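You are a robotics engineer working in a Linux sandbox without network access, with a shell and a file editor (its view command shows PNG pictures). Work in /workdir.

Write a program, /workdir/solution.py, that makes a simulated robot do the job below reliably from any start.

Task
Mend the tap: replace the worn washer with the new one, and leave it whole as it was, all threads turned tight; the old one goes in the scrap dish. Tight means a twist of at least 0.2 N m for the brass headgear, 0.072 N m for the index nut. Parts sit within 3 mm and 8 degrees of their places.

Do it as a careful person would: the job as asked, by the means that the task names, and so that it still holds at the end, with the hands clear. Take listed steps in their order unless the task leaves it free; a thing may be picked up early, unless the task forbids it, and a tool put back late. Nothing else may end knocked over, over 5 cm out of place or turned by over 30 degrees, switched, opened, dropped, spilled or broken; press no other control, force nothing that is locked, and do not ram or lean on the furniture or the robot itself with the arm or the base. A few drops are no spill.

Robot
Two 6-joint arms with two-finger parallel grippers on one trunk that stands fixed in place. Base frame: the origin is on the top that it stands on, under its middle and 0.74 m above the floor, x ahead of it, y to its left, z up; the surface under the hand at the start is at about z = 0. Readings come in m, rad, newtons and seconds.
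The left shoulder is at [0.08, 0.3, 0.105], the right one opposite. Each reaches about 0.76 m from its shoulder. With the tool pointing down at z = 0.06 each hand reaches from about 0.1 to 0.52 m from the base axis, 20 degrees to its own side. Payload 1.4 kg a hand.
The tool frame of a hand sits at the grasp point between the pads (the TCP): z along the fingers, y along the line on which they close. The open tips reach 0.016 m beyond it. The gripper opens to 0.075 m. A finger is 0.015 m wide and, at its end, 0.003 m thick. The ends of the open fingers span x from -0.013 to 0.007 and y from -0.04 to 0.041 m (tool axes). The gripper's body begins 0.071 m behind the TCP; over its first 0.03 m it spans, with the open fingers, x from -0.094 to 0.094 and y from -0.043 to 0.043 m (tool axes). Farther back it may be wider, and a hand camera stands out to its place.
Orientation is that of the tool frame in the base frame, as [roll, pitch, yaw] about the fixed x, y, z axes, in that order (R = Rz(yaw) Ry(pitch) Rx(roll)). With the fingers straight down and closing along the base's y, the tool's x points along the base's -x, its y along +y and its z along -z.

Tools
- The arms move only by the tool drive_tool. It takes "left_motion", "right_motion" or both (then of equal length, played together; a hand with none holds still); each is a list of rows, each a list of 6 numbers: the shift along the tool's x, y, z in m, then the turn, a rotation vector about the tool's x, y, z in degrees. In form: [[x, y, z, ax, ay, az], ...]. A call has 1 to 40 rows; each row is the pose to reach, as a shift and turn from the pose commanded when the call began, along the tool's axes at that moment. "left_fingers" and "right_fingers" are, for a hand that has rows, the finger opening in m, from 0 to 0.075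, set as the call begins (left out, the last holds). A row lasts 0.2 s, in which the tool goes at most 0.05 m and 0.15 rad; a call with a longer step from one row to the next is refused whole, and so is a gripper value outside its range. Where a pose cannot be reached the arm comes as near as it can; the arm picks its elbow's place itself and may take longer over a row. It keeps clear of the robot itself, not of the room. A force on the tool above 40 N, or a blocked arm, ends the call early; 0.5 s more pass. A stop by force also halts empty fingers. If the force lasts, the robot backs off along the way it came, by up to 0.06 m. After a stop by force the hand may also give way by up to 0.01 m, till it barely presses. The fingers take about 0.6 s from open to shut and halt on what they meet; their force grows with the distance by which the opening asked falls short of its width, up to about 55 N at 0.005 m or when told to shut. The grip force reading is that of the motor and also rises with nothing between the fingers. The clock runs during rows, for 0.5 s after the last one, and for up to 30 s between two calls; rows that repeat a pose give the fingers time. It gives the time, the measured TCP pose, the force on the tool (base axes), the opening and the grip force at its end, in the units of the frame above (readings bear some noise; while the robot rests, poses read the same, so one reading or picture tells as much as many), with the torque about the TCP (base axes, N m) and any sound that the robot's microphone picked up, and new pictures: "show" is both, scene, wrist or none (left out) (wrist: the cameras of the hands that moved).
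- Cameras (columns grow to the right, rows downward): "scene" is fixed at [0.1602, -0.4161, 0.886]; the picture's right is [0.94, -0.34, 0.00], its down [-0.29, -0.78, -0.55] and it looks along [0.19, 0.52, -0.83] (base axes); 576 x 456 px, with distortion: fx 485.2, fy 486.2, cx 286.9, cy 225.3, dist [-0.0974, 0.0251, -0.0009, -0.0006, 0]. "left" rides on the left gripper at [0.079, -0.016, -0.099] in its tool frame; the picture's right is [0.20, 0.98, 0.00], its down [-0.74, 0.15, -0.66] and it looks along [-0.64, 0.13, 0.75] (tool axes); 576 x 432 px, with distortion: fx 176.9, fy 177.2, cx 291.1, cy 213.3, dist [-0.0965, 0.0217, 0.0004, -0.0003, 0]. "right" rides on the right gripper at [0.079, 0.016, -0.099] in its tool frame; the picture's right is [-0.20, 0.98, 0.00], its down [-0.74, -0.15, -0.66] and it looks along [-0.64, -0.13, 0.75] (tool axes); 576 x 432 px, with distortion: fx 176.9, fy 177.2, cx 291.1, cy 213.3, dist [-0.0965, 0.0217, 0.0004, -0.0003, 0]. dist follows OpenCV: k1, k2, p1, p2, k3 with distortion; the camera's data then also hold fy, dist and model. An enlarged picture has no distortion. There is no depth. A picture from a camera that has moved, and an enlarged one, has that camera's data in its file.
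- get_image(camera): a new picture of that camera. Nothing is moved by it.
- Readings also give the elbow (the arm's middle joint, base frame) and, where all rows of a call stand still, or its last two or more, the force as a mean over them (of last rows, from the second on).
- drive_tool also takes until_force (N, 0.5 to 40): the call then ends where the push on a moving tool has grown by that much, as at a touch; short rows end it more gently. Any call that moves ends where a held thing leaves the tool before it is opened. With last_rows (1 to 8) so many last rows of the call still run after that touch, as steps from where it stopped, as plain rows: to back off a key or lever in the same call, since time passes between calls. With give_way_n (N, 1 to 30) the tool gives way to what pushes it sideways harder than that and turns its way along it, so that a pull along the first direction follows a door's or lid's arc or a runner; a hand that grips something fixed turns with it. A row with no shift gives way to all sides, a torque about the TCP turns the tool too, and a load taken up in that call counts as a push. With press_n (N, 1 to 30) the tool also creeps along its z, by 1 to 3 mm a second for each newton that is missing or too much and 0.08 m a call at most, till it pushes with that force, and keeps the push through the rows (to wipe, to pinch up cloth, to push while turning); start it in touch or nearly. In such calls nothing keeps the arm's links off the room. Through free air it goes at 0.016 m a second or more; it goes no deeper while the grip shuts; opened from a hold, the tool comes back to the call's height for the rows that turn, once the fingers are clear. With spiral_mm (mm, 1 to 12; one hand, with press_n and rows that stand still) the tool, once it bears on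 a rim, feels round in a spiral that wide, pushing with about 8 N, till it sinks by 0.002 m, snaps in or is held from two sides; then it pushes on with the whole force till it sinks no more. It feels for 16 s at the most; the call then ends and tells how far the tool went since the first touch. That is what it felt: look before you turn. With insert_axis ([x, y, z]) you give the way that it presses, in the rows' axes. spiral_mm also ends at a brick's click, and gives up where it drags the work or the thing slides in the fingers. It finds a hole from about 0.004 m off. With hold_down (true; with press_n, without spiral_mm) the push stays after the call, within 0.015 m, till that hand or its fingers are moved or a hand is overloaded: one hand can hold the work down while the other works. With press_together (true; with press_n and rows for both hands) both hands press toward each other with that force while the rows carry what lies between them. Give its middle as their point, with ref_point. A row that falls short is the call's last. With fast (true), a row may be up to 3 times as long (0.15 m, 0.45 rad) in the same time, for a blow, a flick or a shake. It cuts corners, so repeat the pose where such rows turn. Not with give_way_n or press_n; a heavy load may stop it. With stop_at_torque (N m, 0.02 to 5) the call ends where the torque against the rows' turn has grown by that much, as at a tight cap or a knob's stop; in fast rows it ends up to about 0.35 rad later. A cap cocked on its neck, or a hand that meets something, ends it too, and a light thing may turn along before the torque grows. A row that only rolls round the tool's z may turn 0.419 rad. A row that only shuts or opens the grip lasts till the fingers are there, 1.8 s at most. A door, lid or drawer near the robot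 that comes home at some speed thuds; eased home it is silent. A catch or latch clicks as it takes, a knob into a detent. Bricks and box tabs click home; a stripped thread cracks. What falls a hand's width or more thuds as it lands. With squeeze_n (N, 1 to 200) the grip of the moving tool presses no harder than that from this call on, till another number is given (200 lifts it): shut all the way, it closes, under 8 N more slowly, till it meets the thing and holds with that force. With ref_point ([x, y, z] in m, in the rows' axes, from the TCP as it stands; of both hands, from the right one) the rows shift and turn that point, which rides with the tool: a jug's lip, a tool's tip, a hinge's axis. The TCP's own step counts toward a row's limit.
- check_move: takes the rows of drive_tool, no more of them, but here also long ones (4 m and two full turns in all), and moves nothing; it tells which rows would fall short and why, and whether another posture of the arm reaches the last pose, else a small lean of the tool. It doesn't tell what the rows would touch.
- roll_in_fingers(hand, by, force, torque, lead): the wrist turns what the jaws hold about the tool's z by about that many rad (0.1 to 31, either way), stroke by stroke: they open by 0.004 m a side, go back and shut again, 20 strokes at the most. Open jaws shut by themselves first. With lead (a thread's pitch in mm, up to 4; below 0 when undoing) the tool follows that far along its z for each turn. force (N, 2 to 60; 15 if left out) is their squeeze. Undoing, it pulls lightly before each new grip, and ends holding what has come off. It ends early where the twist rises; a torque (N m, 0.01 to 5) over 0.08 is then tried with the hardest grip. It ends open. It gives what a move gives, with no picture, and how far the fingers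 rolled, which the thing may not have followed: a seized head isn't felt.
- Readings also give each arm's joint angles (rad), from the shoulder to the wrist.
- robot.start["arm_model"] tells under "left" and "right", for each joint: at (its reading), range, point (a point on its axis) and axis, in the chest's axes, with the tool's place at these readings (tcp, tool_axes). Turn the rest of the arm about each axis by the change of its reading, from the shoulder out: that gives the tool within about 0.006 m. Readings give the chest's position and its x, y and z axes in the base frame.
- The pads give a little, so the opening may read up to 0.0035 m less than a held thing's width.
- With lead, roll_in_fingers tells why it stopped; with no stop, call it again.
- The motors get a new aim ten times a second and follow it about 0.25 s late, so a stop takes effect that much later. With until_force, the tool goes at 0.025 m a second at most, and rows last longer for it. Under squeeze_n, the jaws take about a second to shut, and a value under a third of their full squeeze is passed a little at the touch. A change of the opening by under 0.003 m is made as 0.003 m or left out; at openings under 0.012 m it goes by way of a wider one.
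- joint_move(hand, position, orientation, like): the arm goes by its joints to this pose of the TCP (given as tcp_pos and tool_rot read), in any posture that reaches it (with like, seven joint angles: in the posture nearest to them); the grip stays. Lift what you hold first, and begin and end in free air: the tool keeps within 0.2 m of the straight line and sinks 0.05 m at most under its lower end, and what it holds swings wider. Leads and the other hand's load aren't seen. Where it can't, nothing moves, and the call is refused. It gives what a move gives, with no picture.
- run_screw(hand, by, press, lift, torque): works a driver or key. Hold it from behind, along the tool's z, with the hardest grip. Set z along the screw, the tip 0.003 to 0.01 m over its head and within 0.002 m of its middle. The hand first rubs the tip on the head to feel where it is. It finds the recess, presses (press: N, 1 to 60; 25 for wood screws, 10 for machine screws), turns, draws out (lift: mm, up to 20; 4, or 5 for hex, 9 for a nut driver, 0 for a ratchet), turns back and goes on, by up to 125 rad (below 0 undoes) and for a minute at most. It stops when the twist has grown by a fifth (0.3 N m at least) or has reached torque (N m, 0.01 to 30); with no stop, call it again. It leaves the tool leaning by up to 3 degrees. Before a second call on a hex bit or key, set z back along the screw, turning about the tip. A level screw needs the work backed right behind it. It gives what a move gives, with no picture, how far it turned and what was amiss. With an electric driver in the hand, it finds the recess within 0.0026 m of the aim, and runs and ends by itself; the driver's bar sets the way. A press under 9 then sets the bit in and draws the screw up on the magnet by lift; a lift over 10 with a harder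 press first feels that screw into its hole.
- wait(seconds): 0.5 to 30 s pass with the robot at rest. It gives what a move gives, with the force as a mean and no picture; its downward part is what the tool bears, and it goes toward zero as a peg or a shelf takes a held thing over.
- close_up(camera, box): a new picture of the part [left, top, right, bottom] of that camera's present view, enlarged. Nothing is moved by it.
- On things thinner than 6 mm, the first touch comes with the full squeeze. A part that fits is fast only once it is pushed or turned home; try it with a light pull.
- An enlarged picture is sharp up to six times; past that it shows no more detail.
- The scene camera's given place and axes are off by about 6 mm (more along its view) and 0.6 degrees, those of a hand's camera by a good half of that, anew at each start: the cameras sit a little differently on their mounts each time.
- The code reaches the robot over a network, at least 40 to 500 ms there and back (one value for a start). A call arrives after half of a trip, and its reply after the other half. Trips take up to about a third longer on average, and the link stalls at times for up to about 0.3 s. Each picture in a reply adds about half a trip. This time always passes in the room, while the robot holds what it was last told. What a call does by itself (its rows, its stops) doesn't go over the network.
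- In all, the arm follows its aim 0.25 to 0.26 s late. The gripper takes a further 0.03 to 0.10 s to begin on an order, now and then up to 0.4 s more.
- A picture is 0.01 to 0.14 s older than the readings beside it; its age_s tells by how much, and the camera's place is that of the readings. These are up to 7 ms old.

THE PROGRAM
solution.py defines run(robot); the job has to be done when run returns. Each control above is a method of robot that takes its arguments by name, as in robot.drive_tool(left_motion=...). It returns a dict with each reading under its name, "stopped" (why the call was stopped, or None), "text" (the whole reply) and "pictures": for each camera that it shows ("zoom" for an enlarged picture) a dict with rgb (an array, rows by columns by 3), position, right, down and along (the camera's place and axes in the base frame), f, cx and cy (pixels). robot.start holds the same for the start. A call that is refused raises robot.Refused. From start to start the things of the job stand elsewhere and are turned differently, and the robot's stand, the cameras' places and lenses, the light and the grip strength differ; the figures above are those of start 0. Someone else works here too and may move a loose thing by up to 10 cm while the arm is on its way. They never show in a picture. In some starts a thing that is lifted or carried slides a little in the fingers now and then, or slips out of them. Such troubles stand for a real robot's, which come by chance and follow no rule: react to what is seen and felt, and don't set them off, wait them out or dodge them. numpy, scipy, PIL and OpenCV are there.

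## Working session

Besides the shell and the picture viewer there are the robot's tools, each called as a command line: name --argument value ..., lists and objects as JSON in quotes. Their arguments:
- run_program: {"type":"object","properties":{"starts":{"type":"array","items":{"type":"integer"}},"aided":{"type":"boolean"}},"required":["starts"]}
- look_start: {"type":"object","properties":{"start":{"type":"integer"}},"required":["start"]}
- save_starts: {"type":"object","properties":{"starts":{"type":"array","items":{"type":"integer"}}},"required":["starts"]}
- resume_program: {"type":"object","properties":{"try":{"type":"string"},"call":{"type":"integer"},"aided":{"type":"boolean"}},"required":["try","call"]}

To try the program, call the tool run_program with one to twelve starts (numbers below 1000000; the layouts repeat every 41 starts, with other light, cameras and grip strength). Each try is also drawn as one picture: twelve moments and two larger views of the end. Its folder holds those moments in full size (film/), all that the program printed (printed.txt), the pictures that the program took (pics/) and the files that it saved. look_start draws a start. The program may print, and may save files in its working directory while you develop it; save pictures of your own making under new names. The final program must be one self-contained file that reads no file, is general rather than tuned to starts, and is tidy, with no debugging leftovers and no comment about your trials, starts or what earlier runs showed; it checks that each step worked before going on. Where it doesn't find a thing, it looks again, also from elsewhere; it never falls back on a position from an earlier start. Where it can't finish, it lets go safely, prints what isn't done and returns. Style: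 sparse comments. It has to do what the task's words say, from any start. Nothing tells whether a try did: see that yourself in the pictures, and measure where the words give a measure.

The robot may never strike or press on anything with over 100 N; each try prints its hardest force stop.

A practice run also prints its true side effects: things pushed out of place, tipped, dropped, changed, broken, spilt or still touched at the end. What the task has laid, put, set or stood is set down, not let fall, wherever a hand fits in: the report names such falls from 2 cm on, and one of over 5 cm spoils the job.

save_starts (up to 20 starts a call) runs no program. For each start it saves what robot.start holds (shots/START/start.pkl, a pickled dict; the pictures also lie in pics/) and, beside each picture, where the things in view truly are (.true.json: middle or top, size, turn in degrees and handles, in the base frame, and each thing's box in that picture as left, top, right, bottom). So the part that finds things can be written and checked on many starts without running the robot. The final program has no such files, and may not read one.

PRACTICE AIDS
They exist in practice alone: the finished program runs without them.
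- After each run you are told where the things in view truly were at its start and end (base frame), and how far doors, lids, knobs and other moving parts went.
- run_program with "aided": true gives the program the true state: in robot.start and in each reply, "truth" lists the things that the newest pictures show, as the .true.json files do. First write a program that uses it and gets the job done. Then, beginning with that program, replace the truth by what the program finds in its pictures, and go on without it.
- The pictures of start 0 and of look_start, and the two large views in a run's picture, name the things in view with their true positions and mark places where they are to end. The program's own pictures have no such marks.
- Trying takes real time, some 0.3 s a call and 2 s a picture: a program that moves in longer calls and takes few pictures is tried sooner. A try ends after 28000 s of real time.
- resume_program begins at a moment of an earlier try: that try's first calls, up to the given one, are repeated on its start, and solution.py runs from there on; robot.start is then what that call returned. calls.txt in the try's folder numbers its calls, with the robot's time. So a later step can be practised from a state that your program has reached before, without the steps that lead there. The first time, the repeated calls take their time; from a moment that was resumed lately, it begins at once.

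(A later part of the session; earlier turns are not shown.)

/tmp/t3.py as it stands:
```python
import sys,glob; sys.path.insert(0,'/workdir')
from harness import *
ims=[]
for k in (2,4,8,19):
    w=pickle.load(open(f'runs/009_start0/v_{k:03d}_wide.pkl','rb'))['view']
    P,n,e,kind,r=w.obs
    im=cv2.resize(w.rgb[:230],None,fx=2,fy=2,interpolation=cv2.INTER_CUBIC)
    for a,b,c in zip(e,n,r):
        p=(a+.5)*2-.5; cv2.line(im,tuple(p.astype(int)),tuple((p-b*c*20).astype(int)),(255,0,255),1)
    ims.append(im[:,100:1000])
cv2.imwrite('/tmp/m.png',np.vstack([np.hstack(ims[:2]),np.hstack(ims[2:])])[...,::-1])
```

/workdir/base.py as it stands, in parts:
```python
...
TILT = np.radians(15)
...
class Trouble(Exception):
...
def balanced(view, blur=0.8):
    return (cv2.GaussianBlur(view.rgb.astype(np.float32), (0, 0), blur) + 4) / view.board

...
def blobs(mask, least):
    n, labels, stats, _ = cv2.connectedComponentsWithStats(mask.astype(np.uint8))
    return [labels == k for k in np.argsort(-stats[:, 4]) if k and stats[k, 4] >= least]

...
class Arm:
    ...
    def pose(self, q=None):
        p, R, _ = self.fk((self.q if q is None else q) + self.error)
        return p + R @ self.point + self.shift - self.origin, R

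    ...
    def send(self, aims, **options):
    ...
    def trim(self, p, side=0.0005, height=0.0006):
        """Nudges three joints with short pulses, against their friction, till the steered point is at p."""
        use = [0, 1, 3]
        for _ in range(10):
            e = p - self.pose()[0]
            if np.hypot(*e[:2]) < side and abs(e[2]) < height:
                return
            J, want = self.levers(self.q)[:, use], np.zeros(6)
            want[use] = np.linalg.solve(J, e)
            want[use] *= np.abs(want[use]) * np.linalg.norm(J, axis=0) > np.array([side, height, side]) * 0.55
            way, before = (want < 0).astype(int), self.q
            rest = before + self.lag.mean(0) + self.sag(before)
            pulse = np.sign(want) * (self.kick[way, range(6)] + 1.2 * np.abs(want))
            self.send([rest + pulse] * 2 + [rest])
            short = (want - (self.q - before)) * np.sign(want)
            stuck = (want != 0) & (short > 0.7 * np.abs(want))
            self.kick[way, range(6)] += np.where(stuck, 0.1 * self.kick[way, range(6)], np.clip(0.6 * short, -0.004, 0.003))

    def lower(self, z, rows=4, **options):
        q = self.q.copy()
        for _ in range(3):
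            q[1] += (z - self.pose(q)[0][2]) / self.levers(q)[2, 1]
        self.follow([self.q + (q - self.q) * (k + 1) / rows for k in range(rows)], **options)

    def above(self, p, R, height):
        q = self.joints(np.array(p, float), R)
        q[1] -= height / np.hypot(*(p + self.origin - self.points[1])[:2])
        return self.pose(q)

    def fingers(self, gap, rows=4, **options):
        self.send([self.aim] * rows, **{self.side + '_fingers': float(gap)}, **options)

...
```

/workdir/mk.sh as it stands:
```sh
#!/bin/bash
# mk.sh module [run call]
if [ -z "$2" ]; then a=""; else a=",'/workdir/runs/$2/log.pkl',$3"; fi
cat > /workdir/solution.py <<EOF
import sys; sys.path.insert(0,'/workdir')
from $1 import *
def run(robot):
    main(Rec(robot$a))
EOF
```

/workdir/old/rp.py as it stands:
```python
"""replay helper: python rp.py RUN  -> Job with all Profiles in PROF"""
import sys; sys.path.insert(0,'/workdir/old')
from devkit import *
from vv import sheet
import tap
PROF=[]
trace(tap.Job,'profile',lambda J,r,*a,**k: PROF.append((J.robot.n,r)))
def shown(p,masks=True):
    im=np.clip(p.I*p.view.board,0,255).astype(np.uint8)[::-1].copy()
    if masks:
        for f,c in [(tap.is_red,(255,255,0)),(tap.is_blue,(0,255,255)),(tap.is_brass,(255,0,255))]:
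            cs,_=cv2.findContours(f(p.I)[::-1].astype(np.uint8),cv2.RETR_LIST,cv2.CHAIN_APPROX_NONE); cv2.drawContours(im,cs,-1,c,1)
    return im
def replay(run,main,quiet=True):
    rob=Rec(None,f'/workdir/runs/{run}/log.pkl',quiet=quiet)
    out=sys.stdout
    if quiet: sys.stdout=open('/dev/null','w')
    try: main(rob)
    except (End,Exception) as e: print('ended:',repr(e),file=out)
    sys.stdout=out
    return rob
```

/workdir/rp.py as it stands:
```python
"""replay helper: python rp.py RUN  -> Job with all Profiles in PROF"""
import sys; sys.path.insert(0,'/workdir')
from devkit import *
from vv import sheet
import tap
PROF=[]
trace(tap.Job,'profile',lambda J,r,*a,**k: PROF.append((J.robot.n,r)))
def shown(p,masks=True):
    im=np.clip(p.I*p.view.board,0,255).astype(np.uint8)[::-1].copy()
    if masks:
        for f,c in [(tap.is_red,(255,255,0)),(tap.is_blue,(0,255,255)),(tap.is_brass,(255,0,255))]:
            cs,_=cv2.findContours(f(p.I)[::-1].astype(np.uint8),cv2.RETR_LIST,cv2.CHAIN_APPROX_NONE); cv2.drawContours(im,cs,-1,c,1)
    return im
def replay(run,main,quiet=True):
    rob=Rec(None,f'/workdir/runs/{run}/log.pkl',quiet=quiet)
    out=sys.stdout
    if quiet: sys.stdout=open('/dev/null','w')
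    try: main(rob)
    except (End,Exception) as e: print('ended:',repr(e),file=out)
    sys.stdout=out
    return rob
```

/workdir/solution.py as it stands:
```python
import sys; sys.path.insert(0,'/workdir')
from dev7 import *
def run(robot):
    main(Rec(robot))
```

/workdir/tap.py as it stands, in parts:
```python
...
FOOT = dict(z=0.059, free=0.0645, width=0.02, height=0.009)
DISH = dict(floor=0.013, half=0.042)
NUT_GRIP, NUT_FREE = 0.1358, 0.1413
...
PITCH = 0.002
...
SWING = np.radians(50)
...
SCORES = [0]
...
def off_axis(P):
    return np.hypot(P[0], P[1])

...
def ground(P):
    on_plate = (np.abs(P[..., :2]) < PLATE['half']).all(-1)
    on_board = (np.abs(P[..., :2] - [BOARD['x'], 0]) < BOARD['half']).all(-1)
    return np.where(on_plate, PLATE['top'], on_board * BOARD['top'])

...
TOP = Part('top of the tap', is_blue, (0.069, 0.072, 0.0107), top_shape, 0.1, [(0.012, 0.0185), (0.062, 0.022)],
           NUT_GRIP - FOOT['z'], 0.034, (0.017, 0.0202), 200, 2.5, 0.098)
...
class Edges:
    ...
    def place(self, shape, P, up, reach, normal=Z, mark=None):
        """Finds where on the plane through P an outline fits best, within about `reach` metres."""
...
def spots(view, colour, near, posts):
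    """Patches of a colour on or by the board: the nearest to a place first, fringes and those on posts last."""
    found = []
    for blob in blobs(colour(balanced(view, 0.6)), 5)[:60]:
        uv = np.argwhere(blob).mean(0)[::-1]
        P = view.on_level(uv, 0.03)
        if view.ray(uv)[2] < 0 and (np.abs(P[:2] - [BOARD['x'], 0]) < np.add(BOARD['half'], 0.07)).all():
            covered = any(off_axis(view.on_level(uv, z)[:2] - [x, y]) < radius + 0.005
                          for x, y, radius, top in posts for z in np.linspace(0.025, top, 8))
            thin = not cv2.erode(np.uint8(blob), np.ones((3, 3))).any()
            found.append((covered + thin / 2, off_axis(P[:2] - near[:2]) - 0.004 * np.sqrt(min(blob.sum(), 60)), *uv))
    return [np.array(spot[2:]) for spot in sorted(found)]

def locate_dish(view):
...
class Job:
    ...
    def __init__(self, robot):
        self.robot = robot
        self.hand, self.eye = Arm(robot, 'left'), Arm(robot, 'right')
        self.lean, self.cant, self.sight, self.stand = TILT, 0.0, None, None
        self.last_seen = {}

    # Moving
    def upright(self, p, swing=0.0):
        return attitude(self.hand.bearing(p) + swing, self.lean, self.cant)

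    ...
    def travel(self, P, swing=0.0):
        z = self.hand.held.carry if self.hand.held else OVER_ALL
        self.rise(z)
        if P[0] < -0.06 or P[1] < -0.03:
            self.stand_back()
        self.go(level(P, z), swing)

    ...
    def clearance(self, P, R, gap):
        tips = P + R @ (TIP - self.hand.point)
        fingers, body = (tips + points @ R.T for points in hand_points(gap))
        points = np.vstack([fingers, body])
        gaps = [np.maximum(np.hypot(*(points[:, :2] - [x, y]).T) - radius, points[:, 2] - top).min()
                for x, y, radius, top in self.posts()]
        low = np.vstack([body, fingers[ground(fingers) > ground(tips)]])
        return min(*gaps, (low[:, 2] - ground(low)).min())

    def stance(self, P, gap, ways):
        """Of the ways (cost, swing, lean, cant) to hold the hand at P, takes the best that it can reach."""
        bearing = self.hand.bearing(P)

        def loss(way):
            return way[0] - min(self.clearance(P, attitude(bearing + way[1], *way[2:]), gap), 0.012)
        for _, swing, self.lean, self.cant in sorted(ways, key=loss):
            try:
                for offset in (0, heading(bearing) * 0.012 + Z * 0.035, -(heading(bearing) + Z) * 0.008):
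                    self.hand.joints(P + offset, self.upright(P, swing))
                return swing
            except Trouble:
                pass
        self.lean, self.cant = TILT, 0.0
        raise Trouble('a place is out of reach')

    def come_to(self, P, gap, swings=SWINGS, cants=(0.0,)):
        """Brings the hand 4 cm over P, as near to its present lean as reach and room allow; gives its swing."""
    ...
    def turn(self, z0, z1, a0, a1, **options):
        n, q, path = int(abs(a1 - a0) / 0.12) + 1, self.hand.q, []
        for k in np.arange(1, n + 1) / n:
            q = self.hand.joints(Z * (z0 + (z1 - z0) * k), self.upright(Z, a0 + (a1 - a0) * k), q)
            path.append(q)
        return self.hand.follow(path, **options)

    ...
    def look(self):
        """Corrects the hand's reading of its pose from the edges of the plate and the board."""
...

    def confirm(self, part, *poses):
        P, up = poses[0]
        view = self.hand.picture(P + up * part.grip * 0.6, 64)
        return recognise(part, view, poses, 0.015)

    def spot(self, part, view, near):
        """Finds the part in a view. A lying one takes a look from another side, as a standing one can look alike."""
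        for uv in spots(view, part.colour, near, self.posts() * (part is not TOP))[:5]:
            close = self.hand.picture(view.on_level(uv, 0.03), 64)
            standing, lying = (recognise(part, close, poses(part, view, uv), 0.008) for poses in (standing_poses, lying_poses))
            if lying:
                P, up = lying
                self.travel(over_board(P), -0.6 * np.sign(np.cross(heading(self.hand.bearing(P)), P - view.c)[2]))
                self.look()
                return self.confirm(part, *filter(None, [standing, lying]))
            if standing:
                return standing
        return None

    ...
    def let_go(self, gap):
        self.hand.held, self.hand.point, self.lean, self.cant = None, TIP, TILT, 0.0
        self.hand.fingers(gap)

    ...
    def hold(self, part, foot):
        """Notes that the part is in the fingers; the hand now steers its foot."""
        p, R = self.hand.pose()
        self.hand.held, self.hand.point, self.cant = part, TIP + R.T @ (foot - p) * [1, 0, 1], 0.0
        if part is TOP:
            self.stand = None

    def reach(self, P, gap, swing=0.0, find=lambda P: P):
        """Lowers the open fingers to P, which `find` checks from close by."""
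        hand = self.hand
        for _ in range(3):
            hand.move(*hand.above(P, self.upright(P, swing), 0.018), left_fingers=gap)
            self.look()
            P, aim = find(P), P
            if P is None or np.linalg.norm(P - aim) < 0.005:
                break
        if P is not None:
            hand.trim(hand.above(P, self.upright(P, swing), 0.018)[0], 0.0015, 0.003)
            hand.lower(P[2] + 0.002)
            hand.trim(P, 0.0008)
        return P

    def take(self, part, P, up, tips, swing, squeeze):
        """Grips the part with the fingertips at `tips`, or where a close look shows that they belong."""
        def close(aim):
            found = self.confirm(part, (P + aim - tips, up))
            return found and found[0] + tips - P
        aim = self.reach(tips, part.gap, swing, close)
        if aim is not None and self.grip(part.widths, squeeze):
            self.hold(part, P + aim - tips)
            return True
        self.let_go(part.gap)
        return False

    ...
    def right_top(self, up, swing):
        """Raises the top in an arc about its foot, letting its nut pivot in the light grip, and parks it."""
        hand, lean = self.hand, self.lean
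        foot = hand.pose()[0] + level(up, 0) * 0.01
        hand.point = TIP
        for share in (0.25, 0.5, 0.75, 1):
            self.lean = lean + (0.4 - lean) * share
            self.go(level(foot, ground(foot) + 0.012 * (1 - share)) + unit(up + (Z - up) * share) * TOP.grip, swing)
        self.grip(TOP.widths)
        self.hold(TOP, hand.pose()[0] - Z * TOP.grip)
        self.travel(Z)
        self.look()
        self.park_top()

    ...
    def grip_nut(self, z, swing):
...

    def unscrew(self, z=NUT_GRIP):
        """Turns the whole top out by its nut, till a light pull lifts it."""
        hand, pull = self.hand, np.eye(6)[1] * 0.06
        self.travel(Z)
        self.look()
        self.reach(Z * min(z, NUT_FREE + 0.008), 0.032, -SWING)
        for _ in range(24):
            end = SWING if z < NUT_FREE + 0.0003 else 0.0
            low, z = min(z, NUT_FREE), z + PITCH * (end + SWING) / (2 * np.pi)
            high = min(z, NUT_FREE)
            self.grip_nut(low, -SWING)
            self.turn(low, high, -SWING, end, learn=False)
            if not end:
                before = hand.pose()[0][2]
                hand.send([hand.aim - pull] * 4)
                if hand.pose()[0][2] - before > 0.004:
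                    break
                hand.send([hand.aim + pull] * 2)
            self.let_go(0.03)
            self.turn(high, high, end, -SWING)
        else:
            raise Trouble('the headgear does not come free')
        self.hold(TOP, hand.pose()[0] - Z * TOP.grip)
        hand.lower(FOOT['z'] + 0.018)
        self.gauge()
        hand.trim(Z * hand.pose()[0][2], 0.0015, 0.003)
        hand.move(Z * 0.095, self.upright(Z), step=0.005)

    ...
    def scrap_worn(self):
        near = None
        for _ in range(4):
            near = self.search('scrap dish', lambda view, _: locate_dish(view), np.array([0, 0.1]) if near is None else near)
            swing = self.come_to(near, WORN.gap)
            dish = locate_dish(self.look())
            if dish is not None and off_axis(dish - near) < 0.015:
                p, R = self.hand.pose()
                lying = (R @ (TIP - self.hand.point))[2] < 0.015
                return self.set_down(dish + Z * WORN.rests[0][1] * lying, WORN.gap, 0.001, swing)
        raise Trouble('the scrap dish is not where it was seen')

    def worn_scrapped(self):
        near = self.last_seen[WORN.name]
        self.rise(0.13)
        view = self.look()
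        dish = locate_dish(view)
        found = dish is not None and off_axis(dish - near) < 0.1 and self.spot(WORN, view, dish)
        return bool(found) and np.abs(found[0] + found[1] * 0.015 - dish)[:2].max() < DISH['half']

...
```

View /workdir/pics/sheet.png

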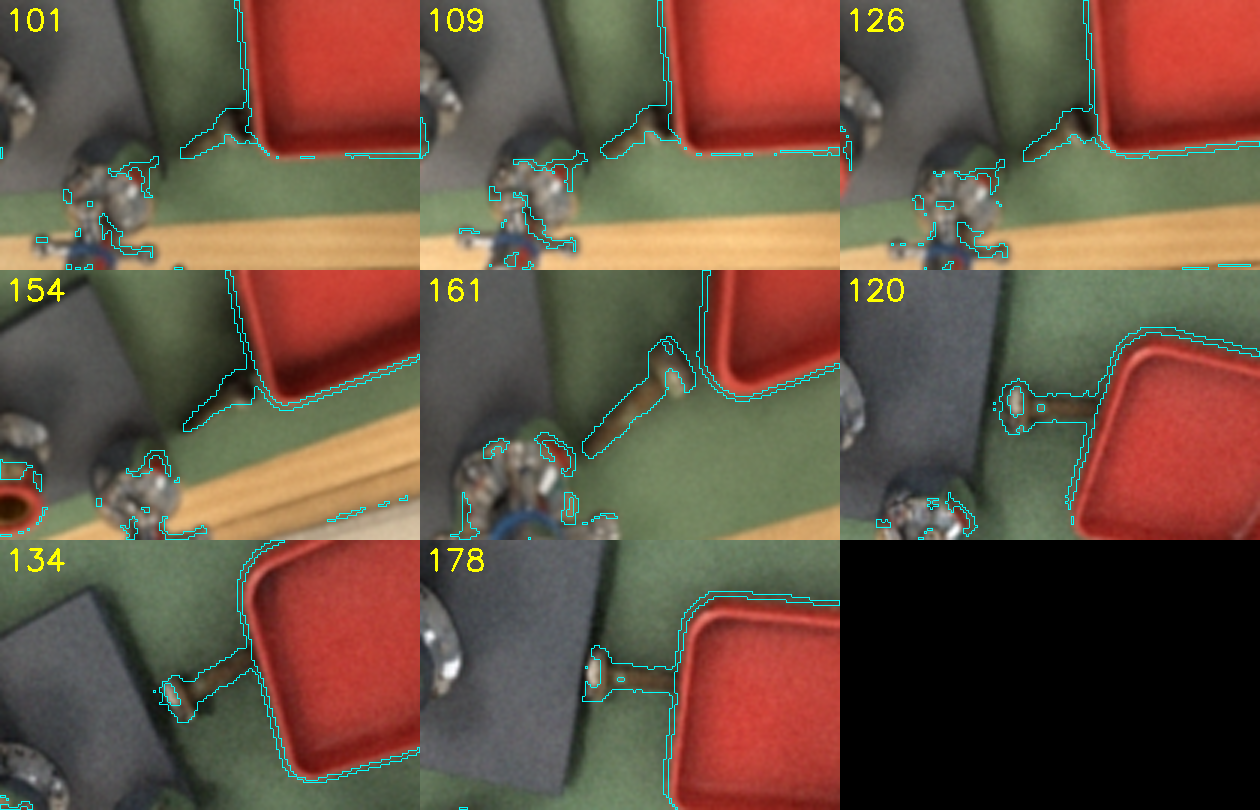

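```bash
cd /workdir && python - <<'E'
s=open('tap.py').read()
def rep(a,b):
    global s
    assert s.count(a)==1,a
    s=s.replace(a,b)
rep('''    found = []
    for blob in blobs(colour(balanced(view, 0.6)), 5)[:60]:
        uv = np.argwhere(blob).mean(0)[::-1]
''','''    mask, found = np.uint8(colour(balanced(view, 0.6))), []
    thick = cv2.morphologyEx(mask, cv2.MORPH_OPEN, np.ones((3, 3)))
    fringes = [blob for blob in blobs(mask, 5)[:60] if not thick[blob].any()]
    for blob in blobs(thick, 9)[:60] + fringes:
        uv = np.argwhere(blob).mean(0)[::-1]
''')
rep('''            thin = not cv2.erode(np.uint8(blob), np.ones((3, 3))).any()
''','''            thin = not thick[blob].any()
''')
rep("poses(part, view, uv), 0.008) for","poses(part, view, uv), 0.01) for")
rep("DISH = dict(floor=0.013, half=0.042)","DISH = dict(floor=0.013, half=0.042, rim=0.031)")
rep('''        self.lean, self.cant, self.sight, self.stand = TILT, 0.0, None, None
        self.last_seen = {}
''','''        self.lean, self.cant = TILT, 0.0
        self.sight = self.stand = self.dish = self.missed = None
        self.last_seen = {}
''')
rep('''        low = np.vstack([body, fingers[ground(fingers) > ground(tips)]])
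''','''        if self.dish is not None:
            to_rim = np.abs(np.abs(points - self.dish)[:, :2].max(1) - DISH['half'] - 0.004) - 0.005
            gaps.append(np.maximum(to_rim, points[:, 2] - DISH['rim']).min())
        low = np.vstack([body, fingers[ground(fingers) > ground(tips)]])
''')
rep('''    def confirm(self, part, *poses):''','''    def find_dish(self, view):
        dish = locate_dish(view)
        self.dish = self.dish if dish is None else dish
        return dish

    def confirm(self, part, *poses):''')
rep("lambda view, _: locate_dish(view)","lambda view, _: self.find_dish(view)")
rep("dish = locate_dish(self.look())","dish = self.find_dish(self.look())")
rep('''        dish = locate_dish(view)
        found =''','''        dish = self.find_dish(view)
        found =''')
rep('''                self.look()
                return self.confirm(part, *filter''','''                self.find_dish(self.look())
                return self.confirm(part, *filter''')
rep('''        if P is not None:
            hand.trim(hand.above(P, self.upright(P, swing), 0.018)[0], 0.0015, 0.003)
            hand.lower(P[2] + 0.002)
            hand.trim(P, 0.0008)
        return P
''','''        if P is None or not hand.trim(hand.above(P, self.upright(P, swing), 0.018)[0], 0.0015, 0.003):
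            return None
        hand.lower(P[2] + 0.002)
        return P if hand.trim(P, 0.0008) else None
''')
rep('''            found = self.confirm(part, (P + aim - tips, up))
            return found and found[0] + tips - P
''','''            found = self.confirm(part, (P + aim - tips, up))
            if found:
                return found[0] + tips - P
            hidden = self.missed is not None and off_axis(P - self.missed) < 0.008
            self.missed = P
            return aim if hidden else None
''')
rep('''        """Grips the part with the fingertips at `tips`, or where a close look shows that they belong."""''',
'''        """Grips the part with the fingertips at `tips`, or where a close look shows that they belong.

        A part that doesn't show from close by has been moved, or is hidden if it is then seen in the same place."""''')
a=s.index("    def unscrew("); b=s.index("        self.hold(TOP, hand.pose()[0] - Z * TOP.grip)\n        hand.lower(FOOT")
s=s[:a]+'''    def lifts(self):
        """Whether a light pull raises the hand."""
        hand, pull = self.hand, np.eye(6)[1] * 0.06
        before = hand.pose()[0][2]
        hand.send([hand.aim - pull] * 4)
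        if hand.pose()[0][2] - before > 0.004:
            return True
        hand.send([hand.aim + pull] * 2)
        return False

    def unscrew(self, z=NUT_GRIP):
        """Turns the whole top out by its nut, till it lifts."""
        hand, start = self.hand, -SWING * (z < NUT_FREE - 0.002)
        self.travel(Z)
        self.look()
        self.reach(Z * min(z, NUT_FREE + 0.008), 0.032, start)
        for _ in range(24):
            end = SWING if start and z < NUT_FREE + 0.0003 else 0.0
            low, z = min(z, NUT_FREE), z + PITCH * (end - start) / (2 * np.pi)
            high = min(z, NUT_FREE)
            self.grip_nut(low, start)
            self.turn(low, high, start, end, learn=False)
            if not end and self.lifts():
                break
            self.let_go(0.03)
            start = -SWING
            self.turn(high, high, end, start)
        else:
            raise Trouble('the headgear does not come free')
'''+s[b:]
open('tap.py','w').write(s)
s=open('base.py').read()
rep('''        """Nudges three joints with short pulses, against their friction, till the steered point is at p."""
        use = [0, 1, 3]
        for _ in range(10):
            e = p - self.pose()[0]
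            if np.hypot(*e[:2]) < side and abs(e[2]) < height:
                return
''','''        """Nudges three joints with short pulses, against their friction, till the steered point is at p.

        Gives up where something is in the way, which shows as the other joints yield. Tells if it came near."""
        use, others, first = [0, 1, 3], [2, 4, 5], self.q
        for _ in range(10):
            e = p - self.pose()[0]
            if np.hypot(*e[:2]) < side and abs(e[2]) < height or np.abs(self.q - first)[others].max() > 0.03:
                break
''')
rep('''np.clip(0.6 * short, -0.004, 0.003))
''','''np.clip(0.6 * short, -0.004, 0.003))
            self.kick = np.minimum(self.kick, 0.06)
        return np.linalg.norm(p - self.pose()[0]) < 0.006
''')
open('base.py','w').write(s)
E
cat > t26.py <<'E'
"""how far the other joints move within trims, and how large the kicks get, in normal runs (old code)"""
import sys; sys.path.insert(0,'/workdir/old')
from rp import *
import tap,base,dev7,dev
from base import *
L=[]
_t=Arm.trim
def trim(A,p,*a):
    q=A.q; n=A.robot.n; _t(A,p,*a); L.append((n,A.robot.n-n,*np.abs(A.q-q)[[2,4,5]]*1000,np.linalg.norm(p-A.pose()[0])*1000,*A.kick.max(0)[[0,1,3]]*1000))
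Arm.trim=trim
for run in sys.argv[1:]:
    L.clear(); replay(run,dev7.main); a=np.array(L); print(run,len(a),a.max(0)[1:]); print(a[(a[:,2:5].max(1)>15)|(a[:,5]>3)])
E
cd old && python ../t26.py 038_start58 038_start59 038_start82
```

```text
038_start58 30 [10.    2.19  2.    1.37  1.59 15.44 44.4  33.06]
[]
038_start59 34 [10.    4.29  1.64  1.84  2.64 16.14 39.9  27.  ]
[]
038_start82 21 [ 7.    1.13  1.4   0.78  2.94 17.2  36.25 28.44]
[]
```

```bash
cd /workdir && sed -i 's/\[others\].max() > 0.03:/[others].max() > 0.015:/; s/np.minimum(self.kick, 0.06)/np.minimum(self.kick, 0.07)/' base.py && python t3.py 2>&1 | tail -5; ./mk.sh dev; cat solution.py
```

```text
new -0.08 -0.15 100/10 100/10 100/10 100/10  c84|100/10 100/10 100/10 100/10  c35|100/10 100/10 100/10 100/10  c24|100/10 100/10 100/10 100/10  c22|100/10 100/10 100/10 100/10  c29|100/10 100/10 100/10 100/10  c50|100/10 100/10 100/10 100/10  c48|100/10 100/10 100/10 100/10  c44
new 0.0 -0.055 100/24 100/24 100/24 100/24  c13|100/24 100/24 100/24 100/24  c14|100/24 100/24 100/24 100/24  c13|100/24 100/24 100/24 100/24  c16|100/24 100/24 100/24 100/24  c8|100/24 100/24 100/24 100/24  c15|100/24 100/24 100/24 100/24  c20|100/24 100/24 100/24 100/24  c16
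top 0.04 0.055 T c22|T c30|T c25|T c20|T c18|T c18|T c17|T c20
top 0.09 0.04 T c36|T c49|T c37|T c32|T c19|T c24|T c20|T c36
top -0.04 0.06 T c17|T c21|T c22|T c31|T c22|T c18|T c18|T c16
import sys; sys.path.insert(0,'/workdir')
from dev import *
def run(robot):
    main(Rec(robot))
```

run_program --starts '[83,85,94,95]' --aided true

```text
start 83: the program ran to its end; ended at 582 s after 310 calls; force stops 0; side effects: none; picture: runs/039_start83/film.png
truly, at the start (base frame, m): new washer middle [0.463, 0.051, 0.029], turned 140.0 degrees; brass headgear middle [0.375, 0.2, 0.1], turned -90.0 degrees; chrome shroud middle [0.375, 0.2, 0.086], turned -90.0 degrees; cross handle middle [0.375, 0.2, 0.121], turned -90.0 degrees; marker ring middle [0.375, 0.2, 0.129], turned -90.0 degrees; index nut middle [0.375, 0.2, 0.139], turned -90.0 degrees; tap scrap top [0.375, 0.375, 0.013], turned -90.0 degrees; red shorts middle [0.412, -0.195, 0.033], its own corners (two of the hem, then the upper outer ends) [[0.363, -0.184, 0.001], [0.369, -0.302, 0.001], [0.478, -0.314, 0.004], [0.504, -0.166, 0.003]], the middle of its top edge [0.433, -0.271, 0.001], 18% lying open; scrap dish middle [0.375, 0.375, 0.02], turned -90.0 degrees; spare tap body middle [0.358, 0.2, 0.039], turned -90.0 degrees; tap mending board middle [0.345, 0.2, 0.005], turned -90.0 degrees; tap leaflet middle [0.656, 0.23, 0.133], turned -89.0 degrees; teal t-shirt middle [0.419, 0.625, 0.035], its own corners (two of the hem, then the upper outer ends) [[0.338, 0.63, 0.002], [0.414, 0.648, 0.001], [0.435, 0.527, 0.001], [0.358, 0.698, 0.003]], the middle of its top edge [0.511, 0.572, 0.002], 17% lying open; tea towel middle [0.722, -0.161, 0.191], its own corners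 [[0.856, -0.15, 0.088], [0.611, -0.15, 0.066], [0.593, -0.172, 0.082], [0.833, -0.166, 0.065]], 10% lying open
truly, at the end (base frame, m): brass headgear middle [0.375, 0.2, 0.1], turned -64.0 degrees; chrome shroud middle [0.374, 0.199, 0.086], turned -65.0 degrees; cross handle middle [0.375, 0.2, 0.121], turned -90.0 degrees; marker ring middle [0.375, 0.2, 0.129], turned -90.0 degrees; index nut middle [0.375, 0.2, 0.139], turned -109.0 degrees; worn washer middle [0.373, 0.375, 0.033], turned -62.0 degrees; tap scrap top [0.375, 0.375, 0.013], turned -90.0 degrees; spare tap body middle [0.358, 0.2, 0.039], turned -90.0 degrees; tap mending board middle [0.345, 0.2, 0.005], turned -90.0 degrees; scrap dish middle [0.375, 0.375, 0.02], turned -90.0 degrees; red shorts middle [0.412, -0.195, 0.033], its own corners (two of the hem, then the upper outer ends) [[0.363, -0.184, 0.001], [0.369, -0.302, 0.001], [0.478, -0.314, 0.004], [0.504, -0.166, 0.003]], the middle of its top edge [0.433, -0.271, 0.001], 18% lying open; tap leaflet middle [0.656, 0.23, 0.133], turned -89.0 degrees

start 85: the program ran to its end; ended at 583 s after 304 calls; force stops 0; side effects: none; picture: runs/039_start85/film.png
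truly, at the start (base frame, m): new washer middle [0.365, 0.022, 0.029], turned -56.0 degrees; brass headgear middle [0.375, 0.15, 0.1], turned -90.0 degrees; chrome shroud middle [0.375, 0.15, 0.086], turned -90.0 degrees; cross handle middle [0.375, 0.15, 0.121], turned -90.0 degrees; marker ring middle [0.375, 0.15, 0.129], turned -90.0 degrees; index nut middle [0.375, 0.15, 0.139], turned -90.0 degrees; tap scrap top [0.375, 0.325, 0.013], turned -90.0 degrees; red shorts middle [0.412, -0.245, 0.033], its own corners (two of the hem, then the upper outer ends) [[0.363, -0.234, 0.001], [0.369, -0.352, 0.001], [0.478, -0.364, 0.004], [0.504, -0.216, 0.003]], the middle of its top edge [0.433, -0.321, 0.001], 18% lying open; scrap dish middle [0.375, 0.325, 0.02], turned -90.0 degrees; spare tap body middle [0.358, 0.15, 0.039], turned -90.0 degrees; tap mending board middle [0.345, 0.15, 0.005], turned -90.0 degrees; tap leaflet middle [0.671, 0.204, 0.133], turned -84.0 degrees; teal t-shirt middle [0.419, 0.575, 0.035], its own corners (two of the hem, then the upper outer ends) [[0.338, 0.58, 0.002], [0.414, 0.598, 0.001], [0.435, 0.477, 0.001], [0.358, 0.648, 0.003]], the middle of its top edge [0.511, 0.522, 0.002], 17% lying open; tea towel middle [0.722, -0.211, 0.191], its own corners [[0.856, -0.2, 0.088], [0.611, -0.2, 0.066], [0.593, -0.222, 0.082], [0.833, -0.216, 0.065]], 10% lying open
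truly, at the end (base frame, m): brass headgear middle [0.375, 0.15, 0.1], turned -65.0 degrees; chrome shroud middle [0.375, 0.15, 0.086], turned -65.0 degrees; cross handle middle [0.375, 0.15, 0.121], turned -90.0 degrees; marker ring middle [0.375, 0.15, 0.129], turned -90.0 degrees; index nut middle [0.375, 0.15, 0.139], turned -119.0 degrees; worn washer middle [0.373, 0.323, 0.033], turned -60.0 degrees; tap scrap top [0.375, 0.325, 0.013], turned -90.0 degrees; spare tap body middle [0.358, 0.15, 0.039], turned -90.0 degrees; tap mending board middle [0.345, 0.15, 0.005], turned -90.0 degrees; scrap dish middle [0.375, 0.325, 0.02], turned -90.0 degrees; red shorts middle [0.412, -0.245, 0.033], its own corners (two of the hem, then the upper outer ends) [[0.363, -0.234, 0.001], [0.369, -0.352, 0.001], [0.478, -0.364, 0.004], [0.504, -0.216, 0.003]], the middle of its top edge [0.433, -0.321, 0.001], 18% lying open; tap leaflet middle [0.671, 0.204, 0.133], turned -84.0 degrees; tea towel middle [0.722, -0.211, 0.191], its own corners [[0.856, -0.2, 0.088], [0.611, -0.2, 0.066], [0.593, -0.222, 0.082], [0.833, -0.216, 0.065]], 10% lying open
LOST top of the tap at call 182

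start 94: the program ran to its end; ended at 639 s after 342 calls; force stops 0; side effects: none; picture: runs/039_start94/film.png
truly, at the start (base frame, m): new washer middle [0.389, -0.137, 0.029], turned -11.0 degrees; chrome shroud middle [0.375, 0.1, 0.086], turned -90.0 degrees; cross handle middle [0.375, 0.1, 0.121], turned -90.0 degrees; marker ring middle [0.375, 0.1, 0.129], turned -90.0 degrees; index nut middle [0.375, 0.1, 0.139], turned -90.0 degrees; tap scrap top [0.375, 0.275, 0.013], turned -90.0 degrees; red shorts middle [0.411, -0.294, 0.033], its own corners (two of the hem, then the upper outer ends) [[0.363, -0.284, 0.001], [0.369, -0.402, 0.001], [0.478, -0.414, 0.005], [0.504, -0.266, 0.003]], the middle of its top edge [0.433, -0.371, 0.001], 18% lying open; scrap dish middle [0.375, 0.275, 0.02], turned -90.0 degrees; spare tap body middle [0.358, 0.1, 0.039], turned -90.0 degrees; tap mending board middle [0.345, 0.1, 0.005], turned -90.0 degrees; teal t-shirt middle [0.419, 0.525, 0.035], its own corners (two of the hem, then the upper outer ends) [[0.338, 0.53, 0.002], [0.414, 0.548, 0.001], [0.435, 0.427, 0.001], [0.358, 0.598, 0.003]], the middle of its top edge [0.511, 0.472, 0.002], 17% lying open; tea towel middle [0.722, -0.261, 0.191], its own corners [[0.856, -0.25, 0.088], [0.611, -0.25, 0.066], [0.593, -0.272, 0.082], [0.833, -0.266, 0.065]], 10% lying open; tap leaflet middle [0.669, 0.058, 0.133], turned -86.0 degrees; tea towel middle [0.784, -0.259, -0.104], its own corners [[0.927, -0.249, -0.205], [0.661, -0.246, -0.229], [0.642, -0.265, -0.205], [0.913, -0.268, -0.225]], 10% lying open
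truly, at the end (base frame, m): brass headgear middle [0.375, 0.1, 0.1], turned -66.0 degrees; chrome shroud middle [0.375, 0.101, 0.086], turned -66.0 degrees; cross handle middle [0.375, 0.1, 0.121], turned -88.0 degrees; marker ring middle [0.375, 0.1, 0.129], turned -88.0 degrees; index nut middle [0.375, 0.1, 0.139], turned -110.0 degrees; worn washer middle [0.373, 0.275, 0.033], turned -62.0 degrees; tap scrap top [0.375, 0.275, 0.013], turned -90.0 degrees; spare tap body middle [0.358, 0.1, 0.039], turned -90.0 degrees; tap mending board middle [0.345, 0.1, 0.005], turned -90.0 degrees; scrap dish middle [0.375, 0.275, 0.02], turned -90.0 degrees; red shorts middle [0.411, -0.294, 0.033], its own corners (two of the hem, then the upper outer ends) [[0.363, -0.284, 0.001], [0.369, -0.402, 0.001], [0.478, -0.414, 0.004], [0.504, -0.266, 0.003]], the middle of its top edge [0.433, -0.371, 0.001], 18% lying open; tap leaflet middle [0.669, 0.058, 0.133], turned -86.0 degrees

start 95: the program ran to its end; ended at 585 s after 297 calls; force stops 0; side effects: none; picture: runs/039_start95/film.png
truly, at the start (base frame, m): new washer middle [0.325, 0.077, 0.029], turned -109.0 degrees; brass headgear middle [0.325, 0.2, 0.1], turned -90.0 degrees; chrome shroud middle [0.325, 0.2, 0.086], turned -90.0 degrees; cross handle middle [0.325, 0.2, 0.121], turned -90.0 degrees; marker ring middle [0.325, 0.2, 0.129], turned -90.0 degrees; index nut middle [0.325, 0.2, 0.139], turned -90.0 degrees; tap scrap top [0.325, 0.375, 0.013], turned -90.0 degrees; red shorts middle [0.362, -0.195, 0.033], its own corners (two of the hem, then the upper outer ends) [[0.313, -0.184, 0.001], [0.319, -0.302, 0.001], [0.428, -0.314, 0.004], [0.454, -0.166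, 0.003]], the middle of its top edge [0.383, -0.271, 0.001], 18% lying open; scrap dish middle [0.325, 0.375, 0.02], turned -90.0 degrees; spare tap body middle [0.308, 0.2, 0.039], turned -90.0 degrees; tap mending board middle [0.295, 0.2, 0.005], turned -90.0 degrees; tap leaflet middle [0.633, 0.234, 0.133], turned -99.0 degrees; tea towel middle [0.672, -0.161, 0.191], its own corners [[0.806, -0.15, 0.088], [0.561, -0.15, 0.066], [0.543, -0.172, 0.082], [0.783, -0.166, 0.065]], 10% lying open; teal t-shirt middle [0.369, 0.625, 0.035], its own corners (two of the hem, then the upper outer ends) [[0.288, 0.63, 0.002], [0.364, 0.648, 0.001], [0.385, 0.527, 0.001], [0.308, 0.698, 0.003]], the middle of its top edge [0.461, 0.572, 0.002], 17% lying open; tea towel middle [0.734, -0.159, -0.104], its own corners [[0.877, -0.149, -0.205], [0.611, -0.146, -0.229], [0.592, -0.165, -0.205], [0.863, -0.168, -0.225]], 10% lying open
truly, at the end (base frame, m): brass headgear middle [0.325, 0.2, 0.1], turned -66.0 degrees; chrome shroud middle [0.325, 0.2, 0.086], turned -66.0 degrees; cross handle middle [0.325, 0.2, 0.121], turned -91.0 degrees; marker ring middle [0.325, 0.2, 0.129], turned -91.0 degrees; index nut middle [0.325, 0.2, 0.139], turned -123.0 degrees; worn washer middle [0.321, 0.374, 0.033], turned -55.0 degrees; tap scrap top [0.325, 0.375, 0.013], turned -90.0 degrees; spare tap body middle [0.308, 0.2, 0.039], turned -90.0 degrees; tap mending board middle [0.295, 0.2, 0.005], turned -90.0 degrees; scrap dish middle [0.325, 0.375, 0.02], turned -90.0 degrees; red shorts middle [0.362, -0.195, 0.033], its own corners (two of the hem, then the upper outer ends) [[0.313, -0.184, 0.001], [0.319, -0.302, 0.001], [0.428, -0.314, 0.004], [0.454, -0.166, 0.003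]], the middle of its top edge [0.383, -0.271, 0.001], 18% lying open; tap leaflet middle [0.633, 0.234, 0.133], turned -99.0 degrees; tea towel middle [0.672, -0.161, 0.191], its own corners [[0.806, -0.15, 0.088], [0.561, -0.15, 0.066], [0.543, -0.172, 0.082], [0.783, -0.166, 0.065]], 10% lying open
```

```bash
cd /workdir; grep -l LOST runs/039_*/dev.txt; for f in $(grep -l LOST runs/039_*/dev.txt); do grep -v " look " $f | grep -B12 -A32 LOST | cut -c1-200; done; grep -h " pull " runs/039_*/dev.txt | cut -c1-160
```

```text
runs/039_start85/dev.txt
157 == seat_washer None t 310
159 stem new washer 0.08499999999999999 True [29.6  0.   0.8 -0.2  0.2]
159 stem new washer 0.10099999999999999 False [-0.   0.   3.  -1.  -4.3]
159 seated new washer True new [ 0  0 65] y-39 t0
159 == washer_seated True t 0
163 spot top of the tap [41.9 57.3 23. ] up [  0.   0. 100.] 0.057 headgear [42 58 64] y-15 t0
164 top (array([41.2, 58.2, 23. ]), 76) [18. 16.] headgear [42 58 64] y-15 t0 | handle [42 58 85] y-14 t0 | nut [ 42  58 103] y-11 t0
164 stance [41.9 57.3 99.8] 26.48219631655057
169 confirm top of the tap [42.1 57.5 23. ] up [  0.   0. 100.] 0.181 headgear [42 58 64] y-15 t0
179 reach [42.1 57.5 99.8] p [42.3 57.1 99.9] yaw 12 tilt 14.9 side 0.4 gap 33.5 Tz 0.01
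180 grip True p [ 42.3  57.3 100.2] yaw 12 tilt 15.0 side 0.3 gap 18.8 Tz 0.02 55.9
181   ## stopped in row 7 (left hand): the held thing left the tool; the commanded pose is now the measured one
182 !! LOST top of the tap p [45.9 56.1 41.2] yaw 12 tilt 17.7 side -1.0 gap 0.0 Tz -0.01
183 == top_seated False t 343
187 spot top of the tap [42.9 55.6 23. ] up [  0.   0. 100.] 0.058 headgear [44 56 64] y-18 t0
188 top (array([42.7, 56.1, 23. ]), 74) [19. 13.] headgear [44 56 64] y-18 t0 | handle [44 56 85] y-17 t0 | nut [ 44  56 103] y-14 t0
188 stance [42.9 55.6 99.8] 23.701035819699268
193 confirm top of the tap [43.9 55.7 23. ] up [  0.   0. 100.] 0.177 headgear [44 56 64] y-18 t0
197 reach [43.9 55.7 99.8] p [44.  55.7 99.5] yaw 9 tilt 15.2 side 0.0 gap 34.0 Tz 0.01
198 grip True p [44.1 55.6 99.6] yaw 9 tilt 15.2 side 0.0 gap 18.8 Tz -0.02 55.9
199 == fetch None t 365
203 gauge True p [ 0.9  4.2 95.3] yaw -25 tilt 15.1 side -0.0 gap 18.8 Tz -0.05 point [22.1 -0.  91.3] lean 15.2 headgear [  1   4 138] y-52 t1
211 gauge True p [ 0.3 -0.5 90.2] yaw -25 tilt 16.9 side -0.1 gap 18.8 Tz -0.01 point [21.8 -0.  90.3] lean 15.1 headgear [ -1   0 132] y-53 t2
212 sink 0.081 True p [-0.2 -0.5 80.7] yaw -26 tilt 15.3 side -0.1 gap 18.8 Tz -0.01
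213 sink 0.076 True p [-0.6 -0.5 77. ] yaw -26 tilt 14.7 side -0.1 gap 18.8 Tz 0.01
214 gauge True p [-0.3 -0.6 77.5] yaw -26 tilt 14.7 side -0.1 gap 18.8 Tz 0.01 point [21.4 -0.  90. ] lean 15.3 headgear [  0  -1 119] y-53 t1
219 sink 0.067 True p [-0.1  0.6 66.1] yaw -25 tilt 12.8 side -0.1 gap 18.8 Tz -0.01
220 sink 0.063 True p [-4.7  1.9 63.6] yaw -25 tilt 11.7 side -0.2 gap 18.8 Tz -0.01
221 == seat_top None t 393
222 nut 140.8 headgear [  0   0 105] y-53 t0 | handle [  0   0 126] y-52 t0 | nut [  0   0 144] y-49 t0
222 seated top of the tap True headgear [  0   0 105] y-53 t0
222 == top_seated True t 0
223 nut 140.8 headgear [  0   0 105] y-53 t0 | handle [  0   0 126] y-52 t0 | nut [  0   0 144] y-49 t0
226 reach [  0.    0.  140.8] p [ -0.1  -0.6 140.6] yaw 24 tilt 15.2 side -0.0 gap 31.8 Tz -0.03
227 grip True p [ -0.5  -0.3 140.9] yaw 24 tilt 15.3 side 0.1 gap 18.6 Tz -0.01 55.6
228 turn p [  0.4   1.1 139.5] yaw -75 tilt 14.5 side 0.3 gap 18.6 Tz 0.09
231 grip True p [ -0.1   0.7 139.8] yaw 25 tilt 14.9 side -0.2 gap 18.6 Tz -0.01 56.3
232 turn p [  0.5   1.  138.6] yaw -75 tilt 14.4 side -0.1 gap 18.6 Tz 0.07
235 grip True p [  0.7   0.6 139.7] yaw 25 tilt 15.1 side 0.1 gap 18.8 Tz 0.04 56.3
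236 turn p [  0.7   0.2 138.6] yaw -75 tilt 14.8 side 0.3 gap 18.8 Tz 0.11
239 grip True p [ -0.4  -0.  139.6] yaw 25 tilt 14.9 side 0.2 gap 18.9 Tz -0.02 56.0
240 turn p [  0.4   0.9 138.3] yaw -75 tilt 14.9 side 0.2 gap 18.9 Tz 0.08
243 grip True p [ -0.8  -0.1 138.8] yaw 25 tilt 14.8 side -0.2 gap 18.8 Tz -0.02 56.4
244 turn p [  0.5   1.3 137.5] yaw -75 tilt 14.5 side 0.2 gap 18.8 Tz 0.08
247 grip True p [ -0.3   0.2 138.7] yaw 25 tilt 14.9 side 0.0 gap 18.6 Tz 0.02 56.1
305 pull 29 29 0.45 headgear [  0   0 100] y-64 t0 | handle [  0   0 121] y-90 t0 | nut [  0   0 139] y-109 t0
299 pull 27 27 0.4 headgear [  0   0 100] y-65 t0 | handle [  0   0 121] y-90 t0 | nut [  0   0 139] y-119 t0
337 pull 24 24 0.43 headgear [  0   0 100] y-66 t0 | handle [  0   0 121] y-88 t0 | nut [  0   0 139] y-110 t0
292 pull 27 27 0.47 headgear [  0   0 100] y-66 t0 | handle [  0   0 121] y-91 t0 | nut [  0   0 139] y-123 t0
```

```bash
cd /workdir && cat > build.py <<'E'
"""Joins base.py and tap.py into the one file solution.py, without the lines that serve the logging."""
import re
b, t = open('/workdir/base.py').read(), open('/workdir/tap.py').read()
t = t.replace('from base import *\n\n', '')
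s = b + '\n' + t
s = re.sub(r'^ +self\.(scores|best) = .*\n', '', s, flags=re.M)
s = re.sub(r'^ *SCORES.*\n', '', s, flags=re.M)
s = re.sub(r'\n+(?=(def|class) )', '\n\n\n', s)
open('/workdir/solution.py', 'w').write(s)
E
python build.py && grep -n "SCORES\|scores" solution.py; python -m pyflakes solution.py 2>&1 | head; python -c "import solution"; cp solution.py solution_v6.py; cp tap.py tap_v6.py; cp base.py base_v6.py; wc -l solution.py
```

```text
python3.13: No module named pyflakes
1465 solution.py
```

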